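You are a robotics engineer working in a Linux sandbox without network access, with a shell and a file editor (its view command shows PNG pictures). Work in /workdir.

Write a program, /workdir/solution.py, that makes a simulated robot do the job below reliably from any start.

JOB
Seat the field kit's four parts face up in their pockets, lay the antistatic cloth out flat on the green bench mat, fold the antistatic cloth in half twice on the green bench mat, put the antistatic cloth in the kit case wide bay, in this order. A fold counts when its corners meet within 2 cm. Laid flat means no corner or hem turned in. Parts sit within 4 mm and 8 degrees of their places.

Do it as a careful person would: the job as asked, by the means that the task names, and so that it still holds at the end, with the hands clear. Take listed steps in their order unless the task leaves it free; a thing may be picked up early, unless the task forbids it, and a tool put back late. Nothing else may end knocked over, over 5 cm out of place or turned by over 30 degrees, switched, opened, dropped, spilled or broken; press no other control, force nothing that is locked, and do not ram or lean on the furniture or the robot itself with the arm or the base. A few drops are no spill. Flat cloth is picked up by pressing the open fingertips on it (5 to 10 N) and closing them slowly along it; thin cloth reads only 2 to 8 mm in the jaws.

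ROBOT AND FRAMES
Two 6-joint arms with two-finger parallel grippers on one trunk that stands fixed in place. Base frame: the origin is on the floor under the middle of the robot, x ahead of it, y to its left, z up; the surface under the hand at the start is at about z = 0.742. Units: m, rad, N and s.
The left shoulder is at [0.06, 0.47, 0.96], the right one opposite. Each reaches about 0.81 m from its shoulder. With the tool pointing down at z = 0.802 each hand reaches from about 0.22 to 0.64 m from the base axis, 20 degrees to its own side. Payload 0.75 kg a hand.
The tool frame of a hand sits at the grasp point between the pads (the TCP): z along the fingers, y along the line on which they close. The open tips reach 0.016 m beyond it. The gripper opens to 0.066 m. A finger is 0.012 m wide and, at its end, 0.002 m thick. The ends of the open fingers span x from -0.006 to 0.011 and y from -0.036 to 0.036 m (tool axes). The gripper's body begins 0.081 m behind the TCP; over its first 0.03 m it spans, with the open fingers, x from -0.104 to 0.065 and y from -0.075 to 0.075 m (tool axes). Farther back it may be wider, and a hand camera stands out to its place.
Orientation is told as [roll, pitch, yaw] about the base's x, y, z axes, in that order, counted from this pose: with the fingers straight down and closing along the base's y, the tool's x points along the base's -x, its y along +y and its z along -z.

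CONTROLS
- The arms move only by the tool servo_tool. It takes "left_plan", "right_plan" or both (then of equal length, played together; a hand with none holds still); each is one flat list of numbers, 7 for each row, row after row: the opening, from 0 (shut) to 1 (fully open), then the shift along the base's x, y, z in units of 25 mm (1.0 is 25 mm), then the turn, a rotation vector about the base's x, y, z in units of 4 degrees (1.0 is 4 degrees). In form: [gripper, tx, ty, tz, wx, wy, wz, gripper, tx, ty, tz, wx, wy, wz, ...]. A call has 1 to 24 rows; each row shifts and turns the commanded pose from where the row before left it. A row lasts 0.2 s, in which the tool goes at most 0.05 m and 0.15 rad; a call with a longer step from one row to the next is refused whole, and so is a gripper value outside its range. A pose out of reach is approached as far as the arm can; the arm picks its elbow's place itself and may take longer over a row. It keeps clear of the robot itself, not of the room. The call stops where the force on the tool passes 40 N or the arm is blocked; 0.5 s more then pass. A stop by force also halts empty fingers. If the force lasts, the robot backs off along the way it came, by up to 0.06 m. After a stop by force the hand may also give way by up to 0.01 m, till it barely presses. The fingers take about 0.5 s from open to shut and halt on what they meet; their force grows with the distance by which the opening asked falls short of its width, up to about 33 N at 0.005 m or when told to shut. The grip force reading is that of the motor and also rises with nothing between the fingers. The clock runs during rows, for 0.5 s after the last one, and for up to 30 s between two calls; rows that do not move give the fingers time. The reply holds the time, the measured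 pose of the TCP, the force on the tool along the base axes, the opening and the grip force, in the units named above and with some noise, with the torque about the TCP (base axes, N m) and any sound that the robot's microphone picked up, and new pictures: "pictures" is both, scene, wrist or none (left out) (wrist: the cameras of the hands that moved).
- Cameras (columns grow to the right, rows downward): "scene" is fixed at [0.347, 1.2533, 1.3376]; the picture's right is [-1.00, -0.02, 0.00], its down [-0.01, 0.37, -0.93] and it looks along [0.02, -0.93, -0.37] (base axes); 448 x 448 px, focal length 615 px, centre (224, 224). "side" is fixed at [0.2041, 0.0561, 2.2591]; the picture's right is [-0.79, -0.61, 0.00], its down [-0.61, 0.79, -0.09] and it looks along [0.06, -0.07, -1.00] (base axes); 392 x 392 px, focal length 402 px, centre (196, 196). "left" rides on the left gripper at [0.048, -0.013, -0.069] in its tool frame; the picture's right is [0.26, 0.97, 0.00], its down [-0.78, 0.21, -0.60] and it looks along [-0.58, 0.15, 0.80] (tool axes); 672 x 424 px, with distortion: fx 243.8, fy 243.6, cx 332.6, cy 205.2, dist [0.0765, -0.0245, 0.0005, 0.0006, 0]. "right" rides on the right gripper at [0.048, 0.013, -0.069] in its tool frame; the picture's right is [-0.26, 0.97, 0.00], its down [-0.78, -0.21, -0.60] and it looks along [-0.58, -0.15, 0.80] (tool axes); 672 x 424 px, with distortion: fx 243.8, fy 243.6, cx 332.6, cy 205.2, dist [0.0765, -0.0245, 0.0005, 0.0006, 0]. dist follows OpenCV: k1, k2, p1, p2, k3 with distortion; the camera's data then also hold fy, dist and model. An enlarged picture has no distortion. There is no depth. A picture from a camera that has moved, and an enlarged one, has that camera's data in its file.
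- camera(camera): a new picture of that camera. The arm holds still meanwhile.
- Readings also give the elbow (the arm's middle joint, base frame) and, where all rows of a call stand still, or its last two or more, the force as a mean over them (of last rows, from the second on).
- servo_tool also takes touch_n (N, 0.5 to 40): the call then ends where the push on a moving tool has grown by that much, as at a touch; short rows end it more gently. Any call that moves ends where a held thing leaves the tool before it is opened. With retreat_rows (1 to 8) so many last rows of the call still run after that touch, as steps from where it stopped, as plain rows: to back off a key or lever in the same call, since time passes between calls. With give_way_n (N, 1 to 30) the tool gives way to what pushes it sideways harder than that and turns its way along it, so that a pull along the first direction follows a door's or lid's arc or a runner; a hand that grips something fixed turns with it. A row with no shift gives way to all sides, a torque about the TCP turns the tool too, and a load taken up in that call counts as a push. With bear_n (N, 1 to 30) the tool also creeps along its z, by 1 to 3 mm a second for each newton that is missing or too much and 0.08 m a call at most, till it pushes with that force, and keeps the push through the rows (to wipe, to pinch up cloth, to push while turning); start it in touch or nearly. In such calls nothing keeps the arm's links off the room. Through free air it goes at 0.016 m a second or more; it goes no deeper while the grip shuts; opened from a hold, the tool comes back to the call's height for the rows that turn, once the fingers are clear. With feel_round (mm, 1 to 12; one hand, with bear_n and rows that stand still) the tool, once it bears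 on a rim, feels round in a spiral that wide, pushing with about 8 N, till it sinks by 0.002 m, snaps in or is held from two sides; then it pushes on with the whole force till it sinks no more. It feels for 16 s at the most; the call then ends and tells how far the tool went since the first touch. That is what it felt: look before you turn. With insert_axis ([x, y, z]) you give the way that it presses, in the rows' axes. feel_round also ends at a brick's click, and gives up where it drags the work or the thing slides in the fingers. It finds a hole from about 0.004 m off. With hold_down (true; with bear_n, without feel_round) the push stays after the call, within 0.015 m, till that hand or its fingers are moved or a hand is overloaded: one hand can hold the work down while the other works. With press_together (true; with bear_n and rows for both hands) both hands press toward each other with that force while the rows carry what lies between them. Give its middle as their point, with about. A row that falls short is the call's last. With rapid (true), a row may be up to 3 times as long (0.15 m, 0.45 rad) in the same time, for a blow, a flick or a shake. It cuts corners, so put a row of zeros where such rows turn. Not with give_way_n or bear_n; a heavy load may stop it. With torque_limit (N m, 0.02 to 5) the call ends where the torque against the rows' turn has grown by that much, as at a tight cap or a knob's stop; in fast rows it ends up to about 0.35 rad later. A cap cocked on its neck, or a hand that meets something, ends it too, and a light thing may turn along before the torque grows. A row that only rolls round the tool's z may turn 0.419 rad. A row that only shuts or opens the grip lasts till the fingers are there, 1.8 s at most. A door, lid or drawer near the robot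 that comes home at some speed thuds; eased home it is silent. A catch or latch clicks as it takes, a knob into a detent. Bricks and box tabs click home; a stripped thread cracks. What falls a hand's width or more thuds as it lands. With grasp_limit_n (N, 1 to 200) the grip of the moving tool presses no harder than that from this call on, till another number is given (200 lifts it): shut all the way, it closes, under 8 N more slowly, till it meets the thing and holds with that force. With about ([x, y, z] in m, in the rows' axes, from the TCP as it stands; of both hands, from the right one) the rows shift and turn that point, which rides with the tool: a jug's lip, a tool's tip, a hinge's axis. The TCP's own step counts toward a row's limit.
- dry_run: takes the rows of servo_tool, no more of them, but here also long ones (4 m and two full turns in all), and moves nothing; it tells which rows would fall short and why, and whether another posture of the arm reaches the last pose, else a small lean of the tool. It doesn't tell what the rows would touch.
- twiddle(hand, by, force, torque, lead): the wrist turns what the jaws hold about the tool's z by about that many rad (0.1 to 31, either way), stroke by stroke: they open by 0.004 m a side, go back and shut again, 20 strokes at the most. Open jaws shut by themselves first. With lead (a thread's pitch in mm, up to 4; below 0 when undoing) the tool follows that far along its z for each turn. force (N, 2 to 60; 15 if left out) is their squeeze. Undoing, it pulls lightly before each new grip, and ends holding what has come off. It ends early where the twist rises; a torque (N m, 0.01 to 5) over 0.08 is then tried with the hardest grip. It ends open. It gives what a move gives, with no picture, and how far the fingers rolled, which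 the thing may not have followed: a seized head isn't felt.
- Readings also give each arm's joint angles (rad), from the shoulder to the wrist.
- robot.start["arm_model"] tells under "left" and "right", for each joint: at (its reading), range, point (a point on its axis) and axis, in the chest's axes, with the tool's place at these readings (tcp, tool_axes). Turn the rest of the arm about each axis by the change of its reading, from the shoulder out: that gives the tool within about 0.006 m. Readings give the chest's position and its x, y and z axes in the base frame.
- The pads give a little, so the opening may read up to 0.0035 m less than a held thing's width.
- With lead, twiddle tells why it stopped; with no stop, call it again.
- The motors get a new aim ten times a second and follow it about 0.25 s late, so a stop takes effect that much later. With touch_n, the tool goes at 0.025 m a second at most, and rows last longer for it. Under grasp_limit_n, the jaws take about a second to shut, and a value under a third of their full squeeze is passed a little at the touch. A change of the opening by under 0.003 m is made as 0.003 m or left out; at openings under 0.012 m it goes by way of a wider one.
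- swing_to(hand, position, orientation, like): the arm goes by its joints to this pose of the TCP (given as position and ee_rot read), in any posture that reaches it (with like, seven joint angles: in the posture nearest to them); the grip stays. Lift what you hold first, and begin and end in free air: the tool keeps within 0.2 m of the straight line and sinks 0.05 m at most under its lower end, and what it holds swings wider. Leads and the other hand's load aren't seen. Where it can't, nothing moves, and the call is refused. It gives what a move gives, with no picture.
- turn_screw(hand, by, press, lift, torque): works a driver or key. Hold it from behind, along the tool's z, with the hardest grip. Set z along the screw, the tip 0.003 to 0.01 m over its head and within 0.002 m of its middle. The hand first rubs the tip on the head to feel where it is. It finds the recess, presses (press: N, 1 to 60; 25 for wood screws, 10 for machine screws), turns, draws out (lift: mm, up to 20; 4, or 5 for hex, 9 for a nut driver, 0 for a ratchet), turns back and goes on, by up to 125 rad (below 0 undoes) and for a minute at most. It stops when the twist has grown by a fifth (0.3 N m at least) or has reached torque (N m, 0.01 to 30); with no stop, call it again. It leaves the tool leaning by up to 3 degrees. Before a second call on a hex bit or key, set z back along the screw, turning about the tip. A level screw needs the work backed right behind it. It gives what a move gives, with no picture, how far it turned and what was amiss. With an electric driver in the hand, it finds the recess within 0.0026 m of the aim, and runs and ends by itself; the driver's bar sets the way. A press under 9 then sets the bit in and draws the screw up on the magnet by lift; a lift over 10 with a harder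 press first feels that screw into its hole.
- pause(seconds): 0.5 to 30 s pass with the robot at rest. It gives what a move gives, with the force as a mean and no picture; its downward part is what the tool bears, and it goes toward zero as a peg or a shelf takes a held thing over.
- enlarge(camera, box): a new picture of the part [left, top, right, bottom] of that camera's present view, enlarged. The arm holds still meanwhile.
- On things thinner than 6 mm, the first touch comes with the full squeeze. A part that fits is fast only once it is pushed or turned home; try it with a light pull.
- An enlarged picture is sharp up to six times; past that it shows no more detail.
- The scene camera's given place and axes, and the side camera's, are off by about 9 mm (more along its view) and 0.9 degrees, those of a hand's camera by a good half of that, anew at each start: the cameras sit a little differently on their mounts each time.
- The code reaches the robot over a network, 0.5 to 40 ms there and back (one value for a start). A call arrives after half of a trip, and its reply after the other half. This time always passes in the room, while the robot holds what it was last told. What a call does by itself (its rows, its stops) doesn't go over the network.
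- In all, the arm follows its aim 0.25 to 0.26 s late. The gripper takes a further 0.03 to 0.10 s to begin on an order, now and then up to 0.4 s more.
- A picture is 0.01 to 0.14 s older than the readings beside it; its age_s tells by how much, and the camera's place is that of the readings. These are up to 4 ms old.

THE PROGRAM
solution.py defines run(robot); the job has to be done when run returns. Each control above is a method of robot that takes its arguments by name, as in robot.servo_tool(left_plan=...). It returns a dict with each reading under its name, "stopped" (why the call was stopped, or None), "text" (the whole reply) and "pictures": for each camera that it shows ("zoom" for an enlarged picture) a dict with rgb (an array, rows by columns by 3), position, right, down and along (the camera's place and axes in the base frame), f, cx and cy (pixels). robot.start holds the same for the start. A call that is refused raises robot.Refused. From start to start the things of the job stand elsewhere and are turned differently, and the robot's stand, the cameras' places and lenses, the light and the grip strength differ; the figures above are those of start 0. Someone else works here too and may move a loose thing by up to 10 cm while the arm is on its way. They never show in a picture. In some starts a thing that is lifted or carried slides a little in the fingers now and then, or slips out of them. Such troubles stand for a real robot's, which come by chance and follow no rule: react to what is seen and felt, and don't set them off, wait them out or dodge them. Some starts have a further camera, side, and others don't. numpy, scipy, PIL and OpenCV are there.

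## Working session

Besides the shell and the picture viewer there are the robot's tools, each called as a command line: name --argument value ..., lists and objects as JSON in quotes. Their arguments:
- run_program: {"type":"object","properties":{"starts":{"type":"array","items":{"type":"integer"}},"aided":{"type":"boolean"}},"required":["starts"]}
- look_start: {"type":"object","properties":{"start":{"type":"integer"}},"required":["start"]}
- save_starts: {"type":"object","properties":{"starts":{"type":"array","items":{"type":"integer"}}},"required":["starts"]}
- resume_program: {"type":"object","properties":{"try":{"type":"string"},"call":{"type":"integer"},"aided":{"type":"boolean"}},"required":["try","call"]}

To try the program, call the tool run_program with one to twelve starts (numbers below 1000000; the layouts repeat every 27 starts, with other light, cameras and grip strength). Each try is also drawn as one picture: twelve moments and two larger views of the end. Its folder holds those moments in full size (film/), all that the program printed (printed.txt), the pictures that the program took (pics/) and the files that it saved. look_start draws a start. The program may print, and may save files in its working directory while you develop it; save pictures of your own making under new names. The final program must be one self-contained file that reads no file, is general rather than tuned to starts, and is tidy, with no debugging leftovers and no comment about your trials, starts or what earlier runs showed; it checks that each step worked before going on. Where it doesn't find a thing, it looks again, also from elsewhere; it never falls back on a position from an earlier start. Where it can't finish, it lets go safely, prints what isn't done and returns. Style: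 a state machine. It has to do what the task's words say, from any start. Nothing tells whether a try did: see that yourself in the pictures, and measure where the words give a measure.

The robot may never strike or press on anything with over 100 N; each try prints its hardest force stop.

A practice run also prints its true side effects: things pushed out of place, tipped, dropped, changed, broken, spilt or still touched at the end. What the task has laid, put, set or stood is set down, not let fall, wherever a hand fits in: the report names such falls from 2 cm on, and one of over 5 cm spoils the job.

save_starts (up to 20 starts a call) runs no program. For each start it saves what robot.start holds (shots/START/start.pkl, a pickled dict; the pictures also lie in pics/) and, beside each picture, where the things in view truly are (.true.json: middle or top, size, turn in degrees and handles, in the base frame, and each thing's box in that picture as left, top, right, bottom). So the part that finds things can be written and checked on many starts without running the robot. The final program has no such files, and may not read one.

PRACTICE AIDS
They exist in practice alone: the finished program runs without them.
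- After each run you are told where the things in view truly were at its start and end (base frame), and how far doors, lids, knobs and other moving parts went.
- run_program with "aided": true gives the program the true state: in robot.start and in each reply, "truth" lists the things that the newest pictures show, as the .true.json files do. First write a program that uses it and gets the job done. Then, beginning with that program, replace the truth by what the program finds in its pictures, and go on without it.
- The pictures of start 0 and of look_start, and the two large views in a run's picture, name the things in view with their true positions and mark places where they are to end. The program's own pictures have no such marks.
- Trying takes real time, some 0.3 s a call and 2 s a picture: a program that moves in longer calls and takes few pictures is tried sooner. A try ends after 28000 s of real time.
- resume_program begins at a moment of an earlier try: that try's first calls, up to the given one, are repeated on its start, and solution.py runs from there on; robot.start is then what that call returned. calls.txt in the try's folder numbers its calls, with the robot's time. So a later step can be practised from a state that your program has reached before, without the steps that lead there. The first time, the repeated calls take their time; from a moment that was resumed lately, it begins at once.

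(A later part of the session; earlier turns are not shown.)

```bash
cd /workdir; ls; ls runs 2>/dev/null | tail -5; wc -l src/*.py; cat b.sh
```

```text
__pycache__
b.sh
cal.pkl
cal1.py
cal2.py
cat_im.py
chk.py
col.py
dev.py
e1.py
e10m.py
e11m.py
e2.py
e3.py
e4.py
e4m.py
e5.py
e5m.py
e6.py
e6m.py
e7m.py
e8.py
e8m.py
e9.py
e9m.py
f0.py
f1m.py
f2.py
f2m.py
f3m.py
fing.py
fl.py
g1m.py
g2m.py
g3m.py
g4m.py
g5m.py
geo.py
h1m.py
h2m.py
hys.py
j1m.py
j2m.py
k1m.py
lg.sh
lib0.py
mkres.py
mm.py
mont.py
p1m.py
p2m.py
p3m.py
pics
pm.py
res.py
runs
seq.py
shots
solution.py
src
src_ctx7
start0
t.py
t2.py
tab.py
tr.py
v
var.py
053_start19
053_start3
053_start4
053_start5
053_start9
  124 src/10_geometry.py
  161 src/20_camera.py
  210 src/30_rig.py
  132 src/40_survey.py
  191 src/42_kit.py
  216 src/43_seat.py
  134 src/45_cloth.py
  268 src/50_pinch.py
  168 src/60_flatten.py
  172 src/70_fold.py
  120 src/80_job.py
   55 src/dev_draw.py
   23 src/dev_log.py
 1974 total
cat src/10*.py src/dev_log.py src/dev_draw.py src/[2-8]*.py $@ > solution.py && python -m py_compile solution.py
```

```bash
cd /workdir; cat src/50_pinch.py
```

```text
# ---------------------------------------------------------------- taking up cloth

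GRIPPER_BODY = np.array([[x, y * side, -0.097] for x, y in ((-0.104, 0.04), (0.0, 0.075), (0.065, 0.05)) for side in (1, -1)])
LEAST_HAND_GAP = 0.012
EMPTY_JAWS = 0.0012
PRESS_ON_CLOTH = 6.5
KIT_HEIGHT = 0.042


def leaned(axes, towards, angle):
    """The tool with its body leaning towards a level direction."""
    return turn(np.cross(UP, at(unit(towards), 0)) * angle) @ axes


def outside(frame, points, half, centre=0.0):
    """How far the points lie outside an oblong; negative within it."""
    return (abs(frame.to_local(points)[..., :2] - centre) - half).max(-1)


def headroom(mat, tip, axes):
    """How far the gripper's body stays above the bench, and above the case with the parts in it."""
    points = tip + GRIPPER_BODY @ axes.T
    return (points[:, 2] - mat.level - KIT_HEIGHT * (outside(mat.case, points, CASE.size[:2] / 2) < 0.025)).min()


def bare_for_fingers(mat, points):
    return bool(np.all((outside(mat.case, points, CASE.size[:2] / 2) > 0.012) | (outside(mat.case, points, BAY_HALF, BAY_CENTRE) < -0.012)))


def within_reach(arm, tip, yaw, mat, leans=()):
    """The pose nearest to the wanted one that the arm reaches with the gripper's body clear."""
    bearing = arm.bearing(tip)
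    outwards = direction(bearing)
    changes = sorted(itertools.product(np.arange(-0.6, 1.5, 0.05), (0, 0.3, 0.6, 1.0)), key=lambda c: abs(c[0]) + c[1])
    for shortfall in np.arange(0, 0.4, 0.01):
        for tilt, untwist in changes:
            axes = tool_axes(bearing + np.clip(yaw - bearing, untwist - 2.9, 2.9 - untwist))
            for towards, angle in (*leans, (-outwards, tilt)):
                axes = leaned(axes, towards, angle)
            point = tip - at(outwards, 0) * shortfall
            rise = max(0, 0.008 - headroom(mat, point, axes))
            if rise < 0.012 + shortfall and arm.reaches(point + rise * UP, axes):
                return point + rise * UP, axes
    raise Trouble("the %s hand can't get there" % arm.name)


def shifted(arm, shift):
    """The tool's pose moved by the shift, leaning back or falling short as its reach demands."""
    tip, axes = arm.pose()
    outwards = direction(arm.bearing(tip))
    for shortfall, tilt in itertools.product(np.arange(0, 0.1, 0.01), np.arange(0, 0.3, 0.05)):
        pose = tip + shift - at(outwards, 0) * shortfall, leaned(axes, -outwards, tilt)
        if arm.reaches(*pose):
            return pose
    return tip + shift, axes


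class Pinch:
    """Cloth is taken at an edge: the inner finger lands a bite inside it and the outer one a margin outside.

    With a margin the outer finger sweeps the edge up, with all its layers, while the inner one stays put.
    Without one both fingers stand on the cloth and gather its top layer.
    """

    def __init__(self, edge, inward, bite, margin=0.006, layers=1, shove=0.0):
        self.edge, self.inward, self.bite, self.margin = edge, unit(inward), bite, margin
        self.scoops, self.layers, self.slant, self.shove = margin > 0, layers, 0.0, shove
        self.opening = self.yaw = self.closing = self.pose = self.held = self.spot = self.depth = None

    def plan(self, arm, mat, lean=0.0):
        """Finds a pose with both fingertips on the level and room to press. Tells whether there is one."""
        bearing = arm.bearing(self.edge)
        off_line = wrap(bearing - heading(self.inward) - np.pi / 2, np.pi)
        choices = itertools.product(np.arange(0, min(0.7, abs(off_line)) + 0.01, 0.1),
                                    np.arange(lean, 0.76, 0.05))
        for twist, tilt in sorted(choices, key=lambda choice: 2 * choice[0] + choice[1]):
            self.yaw = bearing - off_line + twist * np.sign(off_line)
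            self.closing = direction(heading(self.inward) + twist * np.sign(off_line))
            margin = self.margin + 0.005 * np.tan(twist) * self.scoops
            self.opening = self.bite + margin
            tip, axes = at(self.edge + self.closing * (self.bite - margin) / 2, mat.level), tool_axes(self.yaw, tilt)
            if (all(arm.reaches(tip + axes[:, 2] * depth, axes) for depth in (0.02, -0.05))
                    and arm.joints_for(tip, axes)[2] > 0.62 and headroom(mat, tip, axes) > 0.006
                    and bare_for_fingers(mat, self.edge + np.outer([-margin, self.bite], self.closing))):
                self.pose = tip + 0.006 * UP, leaned(axes, -self.closing, self.roll(0))
                return True
        return False

    def roll(self, share):
        """The lean that keeps the outer finger on the mat when this share of the opening is closed."""
        return self.slant + self.scoops * min((X.thick - X.sink * share) / (self.opening * (1 - share) + 0.002), X.maxroll)

    def read_roll(self, arm):
        line, way = arm.pose()[1][:, 1], at(self.closing, 0)
        return line[2] * np.sign(line @ way)

    def roll_rows(self, arm, angle, shift=np.zeros(3), count=2):
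        spin = np.cross(at(self.closing, 0), UP) * angle
        return [(arm.opening, (shift + 1e-4 * UP - np.cross(spin, self.pose[1] @ arm.TIP)) / count, spin / count)] * count

    def slide(self):
        return at(self.closing, 0) * self.opening / 2 * self.scoops


def plan_pinches(rig, mat, pinches):
    """Plans the pinches so that the two grippers stay apart. Tells whether that works."""
    for lean in np.arange(0, 0.72, 0.05):
        if not all(pinch.plan(arm, mat, lean) for arm, pinch in pinches.items()):
            return False
        poses = [[(pinches[arm].pose[0] + shift, pinches[arm].pose[1]) for shift in (0.03 * UP, pinches[arm].slide())]
                 if arm in pinches else [arm.pose()] for arm in rig.arms]
        if min(hand_gap(*pair) for pair in itertools.product(*poses)) > LEAST_HAND_GAP:
            return True
    return False


def level_fingers(rig, arm, pinch):
    """Rocks the pressing tool from one fingertip to the other: it stands lowest when both touch."""
    marks = []
    for rise in (0.0065, -0.002):
        rig.shift({arm: pinch.roll_rows(arm, rise / pinch.opening - pinch.read_roll(arm), count=5)}, bear_n=X.force)
        marks.append((pinch.read_roll(arm), arm.pose()[0][2]))
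    (high, outer), (low, inner) = marks
    both = np.clip((high + low) / 2 - (outer - inner) / (1.1 * pinch.opening), low, high)
    pinch.slant += both + X.over / pinch.opening - pinch.roll(0)
    for _ in range(2):
        rig.shift({arm: pinch.roll_rows(arm, pinch.roll(0) - pinch.read_roll(arm), count=3)}, bear_n=X.force)
    log('level', np.array(marks) * [pinch.opening * 1e3, 1e3], both * pinch.opening * 1e3, pinch.read_roll(arm) * pinch.opening * 1e3, arm.pose()[0][2] * 1e3,
        (arm.pose()[0] - pinch.pose[0]) * 1e3)


def close_on_cloth(rig, pinches):
    """Presses the open fingers down, then in turns slides each tool as its pinch asks and shuts it a little."""
    force = X.force
    start = {arm: arm.pose()[0] for arm in pinches}
    rig.grip({arm: arm.opening for arm in pinches}, 7, bear_n=force)
    pressed = {arm: arm.pose()[0] for arm in pinches}  # dev
    for arm, pinch in pinches.items():
        if pinch.layers > 1:
            level_fingers(rig, arm, pinch)
    led = {arm: np.zeros(3) for arm in pinches}
    count = int(np.ceil(max(pinch.opening for pinch in pinches.values()) / X.step))

    def slid(arm):
        return (arm.pose()[0] - start[arm]) * [1, 1, 0]
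    for step in range(count - 1):
        for attempt in range(X.attempts + 3 * (step == 0)):
            rows = {}
            for arm, pinch in pinches.items():
                way = at(pinch.closing, 0)
                behind = way * pinch.shove + pinch.slide() * (step + 0.7) / (count - 0.8) - slid(arm)
                lead = np.clip(behind @ way, 0, 0.005) * way + X.across * (behind - (behind @ way) * way)
                if attempt and np.linalg.norm(lead) < 0.002:
                    continue
                led[arm] += lead
                roll = pinch.roll((step + 0.5) / count) - pinch.read_roll(arm) + 0.01 * pinch.scoops * (step + attempt == 0)
                rows[arm] = pinch.roll_rows(arm, np.clip(roll, 0, 0.06), lead)
            if rows and rig.shift(rows, bear_n=force):
                led = {arm: slid(arm) for arm in pinches}
                rig.grip({arm: arm.opening for arm in pinches}, 4, bear_n=force)
        rig.shift({arm: [(pinch.opening * (1 - (step + 1) / count) * (step < count - 2), np.zeros(3))]
                   for arm, pinch in pinches.items()}, **X.pics)
    for arm, pinch in pinches.items():
        pinch.held = arm.pose()[0][:2]
        pinch.spot = start[arm][:2] + pinch.closing * pinch.opening / 2
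        pinch.depth = (pinch.spot - pinch.edge) @ pinch.closing
        log('slid', arm.name, (pressed[arm] - start[arm])[:2] @ pinch.closing, slid(arm)[:2] @ pinch.closing, pinch.opening / 2 + pinch.shove, 'across',
            cross(pinch.closing, slid(arm)), cross(pinch.closing, pressed[arm] - start[arm]), pinch.depth)
    rig.shift({arm: [(0, at(0.6 * (slid(arm) - led[arm]), 0.008))] + [(0, 3e-5 * UP)] * 2 for arm in pinches})


def take_up(rig, mat, choices, lift=0.035):
    """Tries each arm's pinches in turn till all hold cloth. Returns the pinches that hold, or None."""
    waiting, held = {arm: list(pinches) for arm, pinches in choices.items()}, {}
    heights = 0.09, 0.025
    while waiting and all(waiting.values()):
        pinches = {arm: rest.pop(0) for arm, rest in waiting.items()}
        if not plan_pinches(rig, mat, pinches):
            log('no pose')
            break

        def above(height):
            return {arm: (pinch.pose[0] + height * UP, pinch.pose[1]) for arm, pinch in pinches.items()}
        for arm, pinch in pinches.items():
            arm.opening, arm.yaw = pinch.opening, pinch.yaw
            draw([(pinch.pose[0][:2], arm.yaw, pinch.opening)])
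        if rig.move({arm: [above(height)[arm] for height in heights] for arm in pinches}, 0.2):
            break
        heights = 0.025,
        rig.settle(above(0.018), 0.002, 2)
        rig.move({arm: [pose] for arm, pose in above(0).items()}, 0.06)
        rig.settle(above(0), 0.0015, 4)
        close_on_cloth(rig, pinches)
        rig.move({arm: [(at(pinch.held, mat.level + lift), pinch.pose[1])] for arm, pinch in pinches.items()}, 0.06)
        for arm, pinch in pinches.items():
            log('P', arm.name, 'scoop' if pinch.scoops else 'ridge', pinch.bite, 'tilt %.2f' % np.arccos(-pinch.pose[1][2, 2]), arm.gap, 'OK' if arm.gap > EMPTY_JAWS else 'fail')
            if arm.gap > EMPTY_JAWS:
                held[arm] = pinch
                del waiting[arm]
    if waiting:
        let_go(rig, list(choices))
        return None
    return held


def let_go(rig, arms, away=(0.0, 0.0), opening=0.028):
    """Opens the fingers while drawing the outer one away from the cloth's edge, and lifts the hands."""
    for arm in arms:
        arm.opening = opening
    rig.move({arm: [shifted(arm, at(away, 0) * 0.012)] for arm in arms}, 0.03)
    rig.grip({arm: opening for arm in arms})
    rig.move({arm: [shifted(arm, at(away, 0) * 0.012 + 0.02 * UP), shifted(arm, at(away, 0) * 0.012 + 0.07 * UP)]
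              for arm in arms}, 0.12)


class Pair:
    """Both hands with cloth between them, moved as one. Its angle is that of the line from right to left."""

    def __init__(self, rig, mat, held):
        self.rig, self.mat = rig, mat
        left, right = (held[arm].held for arm in rig.arms)
        self.centre, self.span = (left + right) / 2, distance(left, right)
        self.angle = np.pi / 2 + wrap(heading(left - right) - np.pi / 2)
        self.twists = {arm: arm.yaw - self.angle for arm in rig.arms}

    def poses(self, centre, height, angle, pitch=(0.0, 0.0), splay=(0.0, 0.0)):
        """Pitch leans the tools' bodies to the left of the line; splay leans them apart, more so where needed."""
        along = direction(angle)
        for more in np.arange(0, 1.0, 0.1):
            poses = {arm: within_reach(arm, at(centre + along * arm.side * self.span / 2, self.mat.level + height),
                                       angle + self.twists[arm], self.mat,
                                       [(along * arm.side, own_splay + more), (left_of(along), own_pitch)])
                     for arm, own_pitch, own_splay in zip(self.rig.arms, pitch, splay)}
            if hand_gap(*poses.values()) > LEAST_HAND_GAP:
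                return poses
        raise Trouble("the hands have no room side by side")

    def carry(self, stations, speed):
        poses = [self.poses(*station) for station in stations]
        stop = self.rig.move({arm: [pose[arm] for pose in poses] for arm in self.rig.arms}, speed)
        if stop:
            raise Trouble("carrying the cloth: " + stop)
        if min(arm.gap for arm in self.rig.arms) < EMPTY_JAWS:
            raise Trouble("the cloth slipped out of a hand")

    def arrive(self, *station):
        poses = self.poses(*station)
        self.rig.move({arm: [pose] for arm, pose in poses.items()}, 0.05)
        self.rig.settle(poses, 0.0015, 4)


def put_cloth_down(rig, mat):
    """Whatever cloth the hands still hold is brought over the mat, lowered and let go."""
    holding = [arm for arm in rig.arms if arm.opening == 0 and arm.gap > EMPTY_JAWS]
    empty = [arm for arm in rig.arms if arm not in holding]
    for arm in empty:
        arm.opening = FULL_OPENING
        rig.move({arm: [shifted(arm, 0.06 * UP)]})
        rig.move({arm: [parked(arm)]})
    if holding:
        tips = np.array([arm.pose()[0] for arm in holding])
        middle = tips.mean(0)
        over = at(np.clip(middle[:2], mat.centre - [0.1, 0.1], mat.centre + [0.0, 0.05]), middle[2]) - middle
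        for shift in (over, (mat.level + 0.025 - tips[:, 2].min()) * UP):
            rig.move({arm: [shifted(arm, shift)] for arm in holding}, 0.1)
        let_go(rig, holding)
```

```bash
cd /workdir; cat src/70_fold.py
```

```text
# ---------------------------------------------------------------- folding

def free_end(rig, mat, guess, width):
    """The cloth's end that lies on the mat, as a frame on the middle of its edge with x into the cloth."""
    chart, cloth, bench = chart_cloth([rig.look(arm) for arm in rig.arms], mat)
    cells = np.vstack([np.zeros((0, 2))] + [outline(patch) for patch in blobs(cloth, 200)])
    normals = outward(cloth, cells)
    bare = sample(bench.astype(float), cells + 4 * normals) > 0.5
    points, normals = chart.places(cells[bare] + 0.5 * normals[bare]), normals[bare][:, ::-1] @ guess.axes
    along, across = guess.to_local(points).T
    edge = (normals[:, 0] < -0.8) & (abs(along) < 0.07) & (abs(across) < width / 2 + 0.03)
    if edge.sum() < 30:
        raise Trouble("the cloth's free end isn't to be seen")
    sides = ((abs(normals[:, 1]) > 0.8) & (along < np.median(along[edge]) + 0.06)
             & (abs(normals[:, 1] * across - width / 2) < 0.05))

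    def errors(x):
        local = Frame(*x[:3]).to_local(points)
        return np.r_[local[edge, 0], abs(local[sides, 1]) - x[3] / 2, 3 * (x[3] - width), 0.05 * guess.to_local(x[:2])[1]]
    fit = least_squares(errors, np.r_[guess.numbers(), width], loss="soft_l1", f_scale=0.002).x
    log('end', fit, guess.numbers(), edge.sum(), (sides & (across > 0)).sum(), (sides & (across < 0)).sum(), K())
    tag('end'); seen(rig, None); draw([(Frame(*fit[:3]).to_base([0, s * fit[3] / 2]), fit[2] + np.pi / 2, 0.02) for s in (1, -1)] + [(fit[:2], fit[2], fit[3])])  # dev
    return Frame(*fit[:3]), fit[3]


def free_corner(rig, arm, mat, guess, outwards):
    """The cloth's corner that lies on the mat near the guess and points outwards, or None if it isn't in view."""
    chart = Chart(guess - 0.075, guess + 0.075, mat.level + 0.002, 0.0007)
    rgb, shown = chart.draw(rig.look(arm))
    cloth = grow(shrink(cloth_mask(rgb) & shown, 1), 1)
    cells = np.vstack([np.zeros((0, 2))] + [outline(patch) for patch in blobs(cloth, 600)])
    points = chart.places(cells)
    tip = np.argmax(points @ outwards) if len(cells) else None
    cv2.imwrite('c%d.png' % len(W.robot.log), (rgb * shown[..., None])[::-1, ::-1, ::-1])  # dev
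    if tip is None or not shrink(np.pad(shown, 1), 5)[1:-1, 1:-1][tuple(cells[tip, ::-1].astype(int))]:
        return None
    return points[tip]


def fold_once(rig, mat, shape):
    """Hangs the cloth from its near hem, lays the free half down and brings the hem back onto its end."""
    left, right = rig.arms
    corners = dict(zip(rig.arms, shape.corners()))
    along = unit(corners[left] - corners[right])
    tips = {arm: shape.points[np.argmax(shape.points @ (arm.side * along + left_of(along)))] for arm in rig.arms}
    log('tips', [tips[a] - corners[a] for a in rig.arms], [corners[a] for a in rig.arms], K())
    held = take_up(rig, mat, {
        arm: [Pinch(shape.edge_near(corners[arm] - arm.side * X.inset1 * along)[0], -left_of(along), bite)
              for bite in (0.022, 0.028, 0.034)] for arm in rig.arms})
    if not held:
        raise Trouble("the hem can't be taken up")
    pair = Pair(rig, mat, held)
    insets = {arm: arm.side * (corners[arm] - held[arm].spot) @ along for arm in rig.arms}
    pair.span = span = distance(held[left].spot, held[right].spot) + X.stretch
    depth = CLOTH_SIDE - np.mean([pinch.depth for pinch in held.values()])
    place = Frame(mat.near + 0.03, np.clip(-0.14, mat.right + 0.19, mat.left - 0.195), 0)
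    body = pair.centre - 0.08 * left_of(along)

    def station(forward, height, pitch=0.0):
        return place.to_base([forward, 0]), height, np.pi / 2, (pitch, pitch)
    pair.carry([((pair.centre + body) / 2, 0.12, pair.angle), (body, 0.25, pair.angle), (body, depth + 0.03, pair.angle)], 0.14)
    for k, variant in enumerate(X.lays):  # dev
        path = LAYS[variant]
        pair.carry([station(0.15, 0.25), station(0.03, depth + 0.03)][:2 * (k > 0)] + [station(path[0][0], depth + 0.03)], 0.14)
        rig.grip({left: 0, right: 0}, 3)
        pair.carry([station(f, h + depth * (h < 0.02), X.rev * p) for f, h, p in path], 0.1)
        rig.robot.camera(camera='right'); log('LAY', variant, K(), place.centre)  # dev
    ends = {arm: place.to_base([0, arm.side * CLOTH_SIDE / 2]) for arm in rig.arms}
    for back, height, pitch, looks in ((0.11, 0.125, 0.2, True), (0.06, 0.08, 0.4, True), (0.015, 0.035, X.pitch1, False)):
        along = unit(ends[left] - ends[right])
        inward = -left_of(along)
        goals = {arm: ends[arm] + (held[arm].depth + X.out1) * inward - arm.side * insets[arm] * along for arm in rig.arms}
        goal, angle = (goals[left] + goals[right]) / 2, heading(goals[left] - goals[right])
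        pair.span = np.clip(distance(goals[left], goals[right]), span - 0.012, span)
        pair.carry([(goal + back * inward, height, angle, (pitch, pitch))], 0.08)
        if looks:
            found = {arm: free_corner(rig, arm, mat, ends[arm], arm.side * along - inward) for arm in rig.arms}
            log('ends', found[left], found[right], K())
            moves = [found[arm] - ends[arm] for arm in rig.arms if found[arm] is not None]
            if not moves:
                raise Trouble("the cloth's free end isn't to be seen")
            ends = {arm: ends[arm] + moves[0] if found[arm] is None else found[arm] for arm in rig.arms}
    pair.arrive(goal, 0.014, angle, (pitch, pitch))
    log('placed', [(a.pose()[0] - at(goals[a], mat.level)) * 1e3 for a in rig.arms], [held[a].depth for a in rig.arms])
    let_go(rig, rig.arms, -inward)
    return goal + 0.06 * inward


LAYS = {'A': [(-0.02, 0.005, 0), (0.06, -0.035, 0), (0.195, 0.2, 0.5), (0.245, 0.115, 1)],
        'B': [(-0.03, 0.005, 0), (0.07, -0.03, 0), (0.2, 0.21, 0.5), (0.27, 0.12, 1), (0.305, 0.055, 0.7)],
        'C': [(-0.06, 0.005, 0), (0.05, -0.02, 0), (0.2, 0.225, 0.5), (0.275, 0.125, 1)],
        'D': [(-0.085, 0.0, 0), (-0.085, -0.07, 0), (0.06, -0.075, 0), (0.21, 0.2, 0.5), (0.275, 0.125, 1)]}


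def fold_again(rig, mat, shape):
    """Takes the strip's left end, tows the other end within reach of both hands and turns the first over onto it."""
    left, right = rig.arms
    near_left, near_right, far_right, far_left = shape.corners()
    along = unit(far_left - near_left)
    inward = -left_of(along)
    held = {}
    for arm, point, bite, layers, shove in ((left, far_left - 0.02 * along, X.biteM, 1, 0), (right, near_left + X.inset2 * along, X.bite2, X.layers, X.shove)):
        X.pics = dict(pictures='wrist') if arm is right else {}  # dev
        edge = shape.edge_near(point)[0]
        taken = take_up(rig, mat, {arm: [Pinch(edge, inward, bite + more, X.margin2, layers, shove) for more in (0, 0.006)]}, X.lift2)
        if not taken:
            raise Trouble("the strip's end can't be taken up")
        held.update(taken)
        if arm is left:
            rig.move({left: [(at(held[left].held, mat.level + X.lift2), leaned(tool_axes(left.yaw), -inward, X.aside))]}, 0.06)
    X.pics = {}  # dev
    pair = Pair(rig, mat, held)
    inset, depth = (held[right].spot - near_left) @ along, CLOTH_SIDE - held[right].depth
    far_end = (near_right + far_right) / 2
    aside = (pair.centre - far_end) @ along
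    tow = max(0.0, min(mat.left - 0.185, -0.1) - far_end[1])
    place, apart = Frame(*(far_end - tow * inward), heading(-inward)), (0.0, 0.0)

    def station(forward, height, pitch=(0.55, -0.4)):
        return place.to_base([forward, -aside]), height, pair.angle, pitch
    pair.carry([(pair.centre, 0.06, pair.angle, (0.7, -0.2))], 0.08)
    peek(rig, right, 'R pinched')  # dev
    pair.carry([station(depth - 0.6 * tow - 0.03, 0.13), station(depth - 0.05, 0.13), station(0.22, 0.14), station(0.15, 0.135)], 0.08)
    end, width = free_end(rig, mat, place, distance(far_right, near_right))
    goals = {right: end.to_base([held[right].depth + X.shove / 2 + X.out2, width / 2 - inset])}
    goals[left] = end.to_base([held[left].depth + X.out2, width / 2 - inset - pair.span])
    goal, angle, inward = (goals[left] + goals[right]) / 2, heading(goals[left] - goals[right]), direction(end.yaw)
    pitch = np.array(X.pitch2)
    pair.carry([(goal + 0.07 * inward, 0.095, angle, pitch), (goal + 0.015 * inward, 0.045, angle, pitch)], 0.08)
    pair.arrive(goal, 0.02, angle, pitch, apart)
    log('placed', [(a.pose()[0] - at(goals[a], mat.level)) * 1e3 for a in rig.arms], [held[a].depth for a in rig.arms])
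    peek(rig, right, 'placed'); scene_zoom(rig, at(goal, mat.level + 0.02), 0.3)  # dev
    let_go(rig, [left], -inward)
    let_go(rig, [right], -inward)
    return end.to_base([CLOTH_SIDE / 4, 0])


def stow(rig, mat, shape):
    """Takes the packet by its closed corner and draws it low over the case's rim into the bay."""
    arm = rig.left
    corners = shape.corners()
    inward = unit(corners[1] - corners[3])
    edge = shape.edge_near(corners[3])[0]
    held = take_up(rig, mat, {arm: [Pinch(edge, inward, bite, 0.008, 4) for bite in (X.biteC, X.biteC + 0.008)]})
    if not held:
        raise Trouble("the packet can't be taken up")
    start, bay = held[arm].held, mat.case.to_base(BAY_CENTRE)
    diagonal = direction(mat.case.yaw + np.pi / 4)
    goal = bay + diagonal * (distance(start, corners.mean(0)) + 0.004)
    stations = [(start + 0.03 * unit(goal - start), X.high * 0.7), (start + 0.09 * direction(X.way), X.high), (goal - 0.09 * diagonal, X.high),
                (goal - 0.03 * diagonal, 0.055), (goal, 0.022)]
    for point, height in stations:
        if rig.move({arm: [within_reach(arm, at(point, mat.level + height), arm.yaw, mat)]}, 0.08) or arm.gap < EMPTY_JAWS:
            raise Trouble("the packet didn't come along")
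        scene_zoom(rig, arm.pose()[0] - 0.04 * UP - at(0.05 * diagonal, 0), 0.33); log('stow', K())  # dev
    let_go(rig, [arm], 0.3 * diagonal, 0.02)
    return bay


def is_strip(shape):
    return 0.42 < shape.cover < 0.56


def is_packet(shape):
    return 0.2 < shape.cover < 0.33


def lies_in_bay(shape, mat):
    log('bay?', outside(mat.case, shape.points, BAY_HALF, BAY_CENTRE).max())
    return outside(mat.case, shape.points, BAY_HALF, BAY_CENTRE).max() < 0.008
```

```bash
cd /workdir; cat src/60_flatten.py; cat src/80_job.py
```

```text
# ---------------------------------------------------------------- laying the cloth flat

def tip_pinches(tip, bite=0.028):
    return [Pinch(tip.point, tip.inward, bite), Pinch(tip.point, tip.inward, bite + 0.014)]


def top_layer_pinches(tip):
    return [Pinch(tip.point, tip.inward, 0.04 + inset, -inset) for inset in (0.004, 0.012, 0.02)]


def edge_pinches(shape, index, bites=(0.02, 0.028, 0.038)):
    return [Pinch(*shape.edge(index), bite) for bite in bites]


def assign_hands(rig, mat, one, other):
    """Which hand takes which list of pinches, or None if neither way works."""
    for left, right in sorted([(one, other), (other, one)], key=lambda pair: pair[1][0].edge[1] - pair[0][0].edge[1]):
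        if (abs(wrap(heading(left[0].edge - right[0].edge) - np.pi / 2)) < 1.7
                and plan_pinches(rig, mat, {rig.left: left[0], rig.right: right[0]})):
            return {rig.left: left, rig.right: right}
    return None


def hem_holds(rig, mat, shape, luck):
    """Two-handed holds on the straight edges that leave a square corner, the most promising first."""
    holds = []
    for tip, sense in itertools.product([tip for tip in shape.tips if tip.square], (1, -1)):
        last, end = shape.straight_from(tip, sense)
        length, bow = distance(tip.point, shape.point(last)), shape.bow(tip.index, last)
        if not 0.23 < length < 0.37:
            continue
        whole = bool(end and end.square and length > 0.31)
        inset = sense * (8 if whole else 10)
        hands = assign_hands(rig, mat, edge_pinches(shape, tip.index + inset),
                             tip_pinches(end) if end and end.angle < 1.3 else edge_pinches(shape, last - inset))
        if hands:
            skew = abs(wrap(heading(tip.point - shape.point(last)) - np.pi / 2, np.pi))
            holds.append((min(length, 0.335) + 0.04 * whole - bow - 0.04 * skew + luck.normal(0, 0.005), hands, whole and skew < 0.5))
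    return [hold[1:] for hold in sorted(holds, key=lambda hold: -hold[0])]


def diagonal_hold(rig, mat, shape):
    """For cloth drawn out long: its leading end, and a hem a little way from the trailing corner."""
    if shape.length < 0.37 or len(shape.tips) < 2:
        return None
    ends = max(itertools.combinations(shape.tips, 2), key=lambda pair: distance(pair[0].point, pair[1].point))
    trailing, leading = sorted(ends, key=lambda tip: tip.point[1])
    if not 1.0 < trailing.angle < 2.0:
        return None
    steps = max((shape.straight_from(trailing, sense)[0] - trailing.index for sense in (1, -1)), key=abs)
    index = trailing.index + np.sign(steps) * int(np.clip(abs(steps) - 3, 16, 40))
    return assign_hands(rig, mat, tip_pinches(leading), edge_pinches(shape, index))


def outlying_tip(rig, mat, shape, luck):
    """A corner that sticks out of the heap and that the right hand can take."""
    drawn = shape.centre[1] > mat.right
    tips = sorted(shape.tips, key=lambda tip: tip.angle - 6 * distance(tip.point, shape.centre)
                  + 8 * tip.point[1] * drawn + luck.normal(0, 0.25))
    tips += [Tip(index, *shape.edge(index), np.pi) for index in luck.integers(len(shape.points), size=12)]
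    return next((tip for tip in tips if tip.point[1] > mat.right - 0.24 and tip_pinches(tip)[0].plan(rig.right, mat)), None)


def fetch_back(rig, mat, shape, luck):
    """Cloth that lies beyond the right hand's reach is lifted by the left and laid on the mat."""
    arm = rig.left
    spots = shape.centre + luck.normal(0, 0.03, (30, 2))
    pinches = [Pinch(spot, left_of(direction(arm.bearing(spot))), 0.05, -0.005) for spot in spots if shape.holds(spot)]
    if not take_up(rig, mat, {arm: [pinch for pinch in pinches if pinch.plan(arm, mat)][:3]}):
        raise Trouble("the cloth can't be taken up")
    start, end = arm.pose()[0][:2], mat.centre + [-0.1, 0.02]
    if rig.move({arm: [within_reach(arm, at(point, mat.level + height), arm.yaw, mat) for point, height in
                       ((start, 0.15), (start, 0.33), (end + [0, 0.06], 0.33), (end + [0, 0.03], 0.15), (end, 0.03))]}, 0.15):
        raise Trouble("the cloth is caught")
    let_go(rig, [arm])
    return end


def draw_out(rig, mat, tip, pinches):
    """Lifts the cloth by one corner and draws it out over the mat, so that another corner trails."""
    arm = rig.right
    if not take_up(rig, mat, {arm: pinches}):
        return tip.point
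    start, first_yaw = arm.pose()[0][:2], arm.yaw
    yaw = 0.5 + wrap(first_yaw + np.pi / 2 - heading(tip.inward) - 0.5, np.pi)
    top, end = mat.centre + [-0.09, -0.36], mat.centre + [-0.09, 0.18]

    def through(stations):
        return {arm: [within_reach(arm, at(point, mat.level + height), turned, mat) for point, height, turned in stations]}
    stop = rig.move(through([(start, 0.15, first_yaw), ((start + top) / 2, 0.33, (first_yaw + yaw) / 2), (top, 0.46, yaw)]), 0.2)
    stop = stop or rig.grip({arm: 0}, 3) or rig.move(through(
        [(top + (end - top) * 0.87 * share, 0.45 - 0.41 * share, yaw) for share in (0.25, 0.5, 0.75, 1)] + [(end, 0.012, yaw)]), 0.15)
    if stop:
        raise Trouble("drawing the cloth out: " + stop)
    let_go(rig, [arm], (0, 1))
    return mat.centre + [-0.09, -0.05]


def hang(pair, centre, height):
    """Lifts the cloth clear of the bench and brings it square to the robot above the given point."""
    pair.carry([(pair.centre + (centre - pair.centre) * share, min(level, height), pair.angle + (np.pi / 2 - pair.angle) * share)
                for share, level in ((0.05, 0.13), (0.3, 0.25), (0.65, height), (1, height))], 0.17)
    pair.rig.grip({arm: 0 for arm in pair.rig.arms}, 3)


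def lay_out(rig, mat, hands, depth, backwards=False):
    """Hangs the cloth from both hands and lays it down, drawing it smooth. Tells whether it was taken up."""
    held = take_up(rig, mat, hands)
    if not held:
        return False
    pair = Pair(rig, mat, held)
    y = mat.left - 0.025 - max(CLOTH_SIDE, pair.span + 0.02) / 2
    first, last = (mat.near + depth + 0.07, mat.near + 0.045) if backwards else (mat.near - 0.005, mat.near + depth + 0.015)
    hang(pair, np.array([first, y]), depth + 0.05)
    stations = [(0, depth + 0.01), (0.3, depth * 0.73)]
    stations += [(0.6, depth * 0.38), (0.88, 0.04), (1, 0.012)] if backwards else [(0.6, depth * 0.48), (0.88, 0.08), (1, 0.04)]
    pair.carry([(np.array([first + (last - first) * share, y]), height, np.pi / 2) for share, height in stations], 0.12)
    let_go(rig, rig.arms, (np.sign(last - first), 0))
    return True


def lies_flat(shape, mat):
    corners = shape.corners()
    sides = np.linalg.norm(corners - np.roll(corners, 1, 0), axis=1)
    missing = max(np.linalg.norm(shape.points - corner, axis=1).min() for corner in corners)
    overhang = (abs(mat.to_local(corners)) - MAT_HALF).max()
    log('flat?', shape.cover, sides, missing, overhang)
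    return shape.cover > 0.96 and sides.min() > CLOTH_SIDE - 0.014 and missing < 0.013 and overhang < 0.004


class Spreader:
    """Chooses and does the next move that opens the cloth further."""

    def __init__(self, rig, mat):
        self.rig, self.mat, self.luck = rig, mat, np.random.default_rng(0)
        self.best, self.idle, self.backwards, self.slanted = 0.0, 0, False, False

    def step(self, shape):
        """Returns where the cloth should lie afterwards."""
        rig, mat = self.rig, self.mat
        if shape.points[:, 1].max() > mat.left + 0.08:
            return fetch_back(rig, mat, shape, self.luck)
        self.idle = 0 if shape.cover > min(self.best + 0.04, 0.8) else self.idle + 1
        self.best = max(self.best, shape.cover)
        holds = hem_holds(rig, mat, shape, self.luck) if shape.cover > 0.38 else []
        diagonal = None if holds or (self.slanted and shape.cover < 0.42) else diagonal_hold(rig, mat, shape)
        self.slanted = bool(diagonal)
        if self.idle > 3 or not (holds or diagonal):
            self.best, self.idle = (0.0, 0) if self.idle > 3 else (self.best, self.idle)
            tag('drag')  # dev
            tip = outlying_tip(rig, mat, shape, self.luck)
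            if tip is None:
                return fetch_back(rig, mat, shape, self.luck)
            return draw_out(rig, mat, tip, tip_pinches(tip) + top_layer_pinches(tip)[1:2])
        hands, clean = holds[0] if holds else (diagonal, False)
        self.backwards = clean and shape.cover > 0.88 and not self.backwards
        tag('back' if self.backwards else 'hem' if holds else 'kite')  # dev
        laid = lay_out(rig, mat, hands, CLOTH_SIDE - 0.02 if holds else 0.28, self.backwards)
        return mat.centre + [-0.05, 0] if laid else shape.centre

    def unfold(self, shape):
        """Opens a poor fold by lifting the top layer at its open corner."""
        self.best, self.idle, self.backwards = 0.0, 0, False
        tip = min(shape.tips, key=lambda tip: distance(tip.point, shape.corners()[1]))
        tag('unfold')  # dev
        return draw_out(self.rig, self.mat, tip, top_layer_pinches(tip))


# ---------------------------------------------------------------- the state machine

class Job:
    """Each state does or checks one step and returns the next state. After trouble the hands let go and look anew."""

    MOST_VISITS = {"calibrate": 4, "seat_part": 14, "check_kit": 6, "spread": 70, "fold_once": 10, "fold_again": 9, "stow": 5}
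    STEPS = ("seating the parts", "laying the cloth flat", "folding it once", "folding it again", "stowing it")

    def __init__(self, robot):
        self.robot, self.rig = robot, Rig(robot)
        self.mat = self.kit = self.spreader = self.shape = self.guess = None
        self.loose, self.steps_done, self.visits = list(PARTS), 0, {}

    def run(self):
        state = self.calibrate
        while state:
            name = state.__name__
            self.visits[name] = self.visits.get(name, 0) + 1
            if self.visits[name] > self.MOST_VISITS.get(name, 80):
                break
            log('STATE', name)
            try:
                state = state()
            except (Trouble, self.robot.Refused) as trouble:
                print("%s: %s" % (name, str(trouble)[:70]))
                log('TROUBLE', trouble)
                state = self.recover(state)
        self.clear_hands()
        print("not done: " + ", ".join(self.STEPS[self.steps_done:]) if self.steps_done < len(self.STEPS) else "done")

    def recover(self, state):
        """Sets down what the hands hold. Returns the state that takes a fresh look."""
        at_kit = state in (self.seat_part, self.check_kit)
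        try:
            if at_kit:
                self.kit.put_back(self.loose[0] if self.loose else None)
            elif self.mat:
                put_cloth_down(self.rig, self.mat)
        except (Trouble, self.robot.Refused) as trouble:
            print("letting go: %s" % trouble)
        return state if at_kit or not self.mat else self.check_cloth

    def clear_hands(self):
        for arm in self.rig.arms:
            arm.opening = FULL_OPENING
            if arm.pose()[0][2] < BENCH_HEIGHT + 0.12:
                self.rig.move({arm: [shifted(arm, 0.1 * UP)]})
            self.rig.move({arm: [parked(arm)]})

    def calibrate(self):
        self.mat = survey(self.rig, 0.15 * np.sin(2 * (self.visits["calibrate"] - 1)))
        self.kit, self.spreader = Kit(self.rig, self.mat), Spreader(self.rig, self.mat)
        self.guess = self.mat.centre + [-0.03, -0.35]
        W.mat = self.mat; log('mat', self.mat.numbers(), self.mat.level)  # dev
        return self.seat_part

    def seat_part(self):
        self.kit.locate(self.loose)
        if self.kit.seat(self.loose[0]):
            self.loose.pop(0)
        return self.seat_part if self.loose else self.check_kit

    def check_kit(self):
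        self.loose = self.kit.unseated()
        self.mat.case = self.kit.case.frame()
        W.hist.append('P%d' % self.visits.get('seat_part', 0)); log('KIT', [rel(p) for p in PARTS])  # dev
        if self.loose:
            return self.seat_part
        self.steps_done = max(self.steps_done, 1)
        return self.check_cloth

    def check_cloth(self):
        """Goes on from the furthest step that the cloth's shape bears out."""
        shape = self.shape = see_cloth(self.rig, self.mat, self.guess)
        self.guess = shape.centre
        report(self)  # dev
        if self.steps_done >= 4 and is_packet(shape):
            if lies_in_bay(shape, self.mat):
                self.steps_done = 5
                return None
            return self.stow if shape.centre[1] < self.mat.left - 0.05 else None
        if self.steps_done == 3 and is_strip(shape):
            return self.fold_again
        folded, self.steps_done = self.steps_done >= 3 and shape.cover < 0.6, 1
        if shape.cover > 0.8 and lies_flat(shape, self.mat):
            self.steps_done = 2
            return self.fold_once
        return self.unfold if folded and shape.centre[1] < self.mat.left - 0.05 else self.spread

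    def spread(self):
        self.guess = self.spreader.step(self.shape)
        return self.check_cloth

    def unfold(self):
        self.guess = self.spreader.unfold(self.shape)
        return self.check_cloth

    def fold_once(self):
        tag('fold1')  # dev
        self.guess, self.steps_done = fold_once(self.rig, self.mat, self.shape), 3
        tag('F1')  # dev
        return self.check_cloth

    def fold_again(self):
        tag('fold2')  # dev
        self.guess, self.steps_done = fold_again(self.rig, self.mat, self.shape), 4
        tag('F2')  # dev
        return self.check_cloth

    def stow(self):
        tag('stow')  # dev
        self.guess = stow(self.rig, self.mat, self.shape)
        tag('ST')  # dev
        return self.check_cloth


def run(robot):
    Job(robot).run()
```

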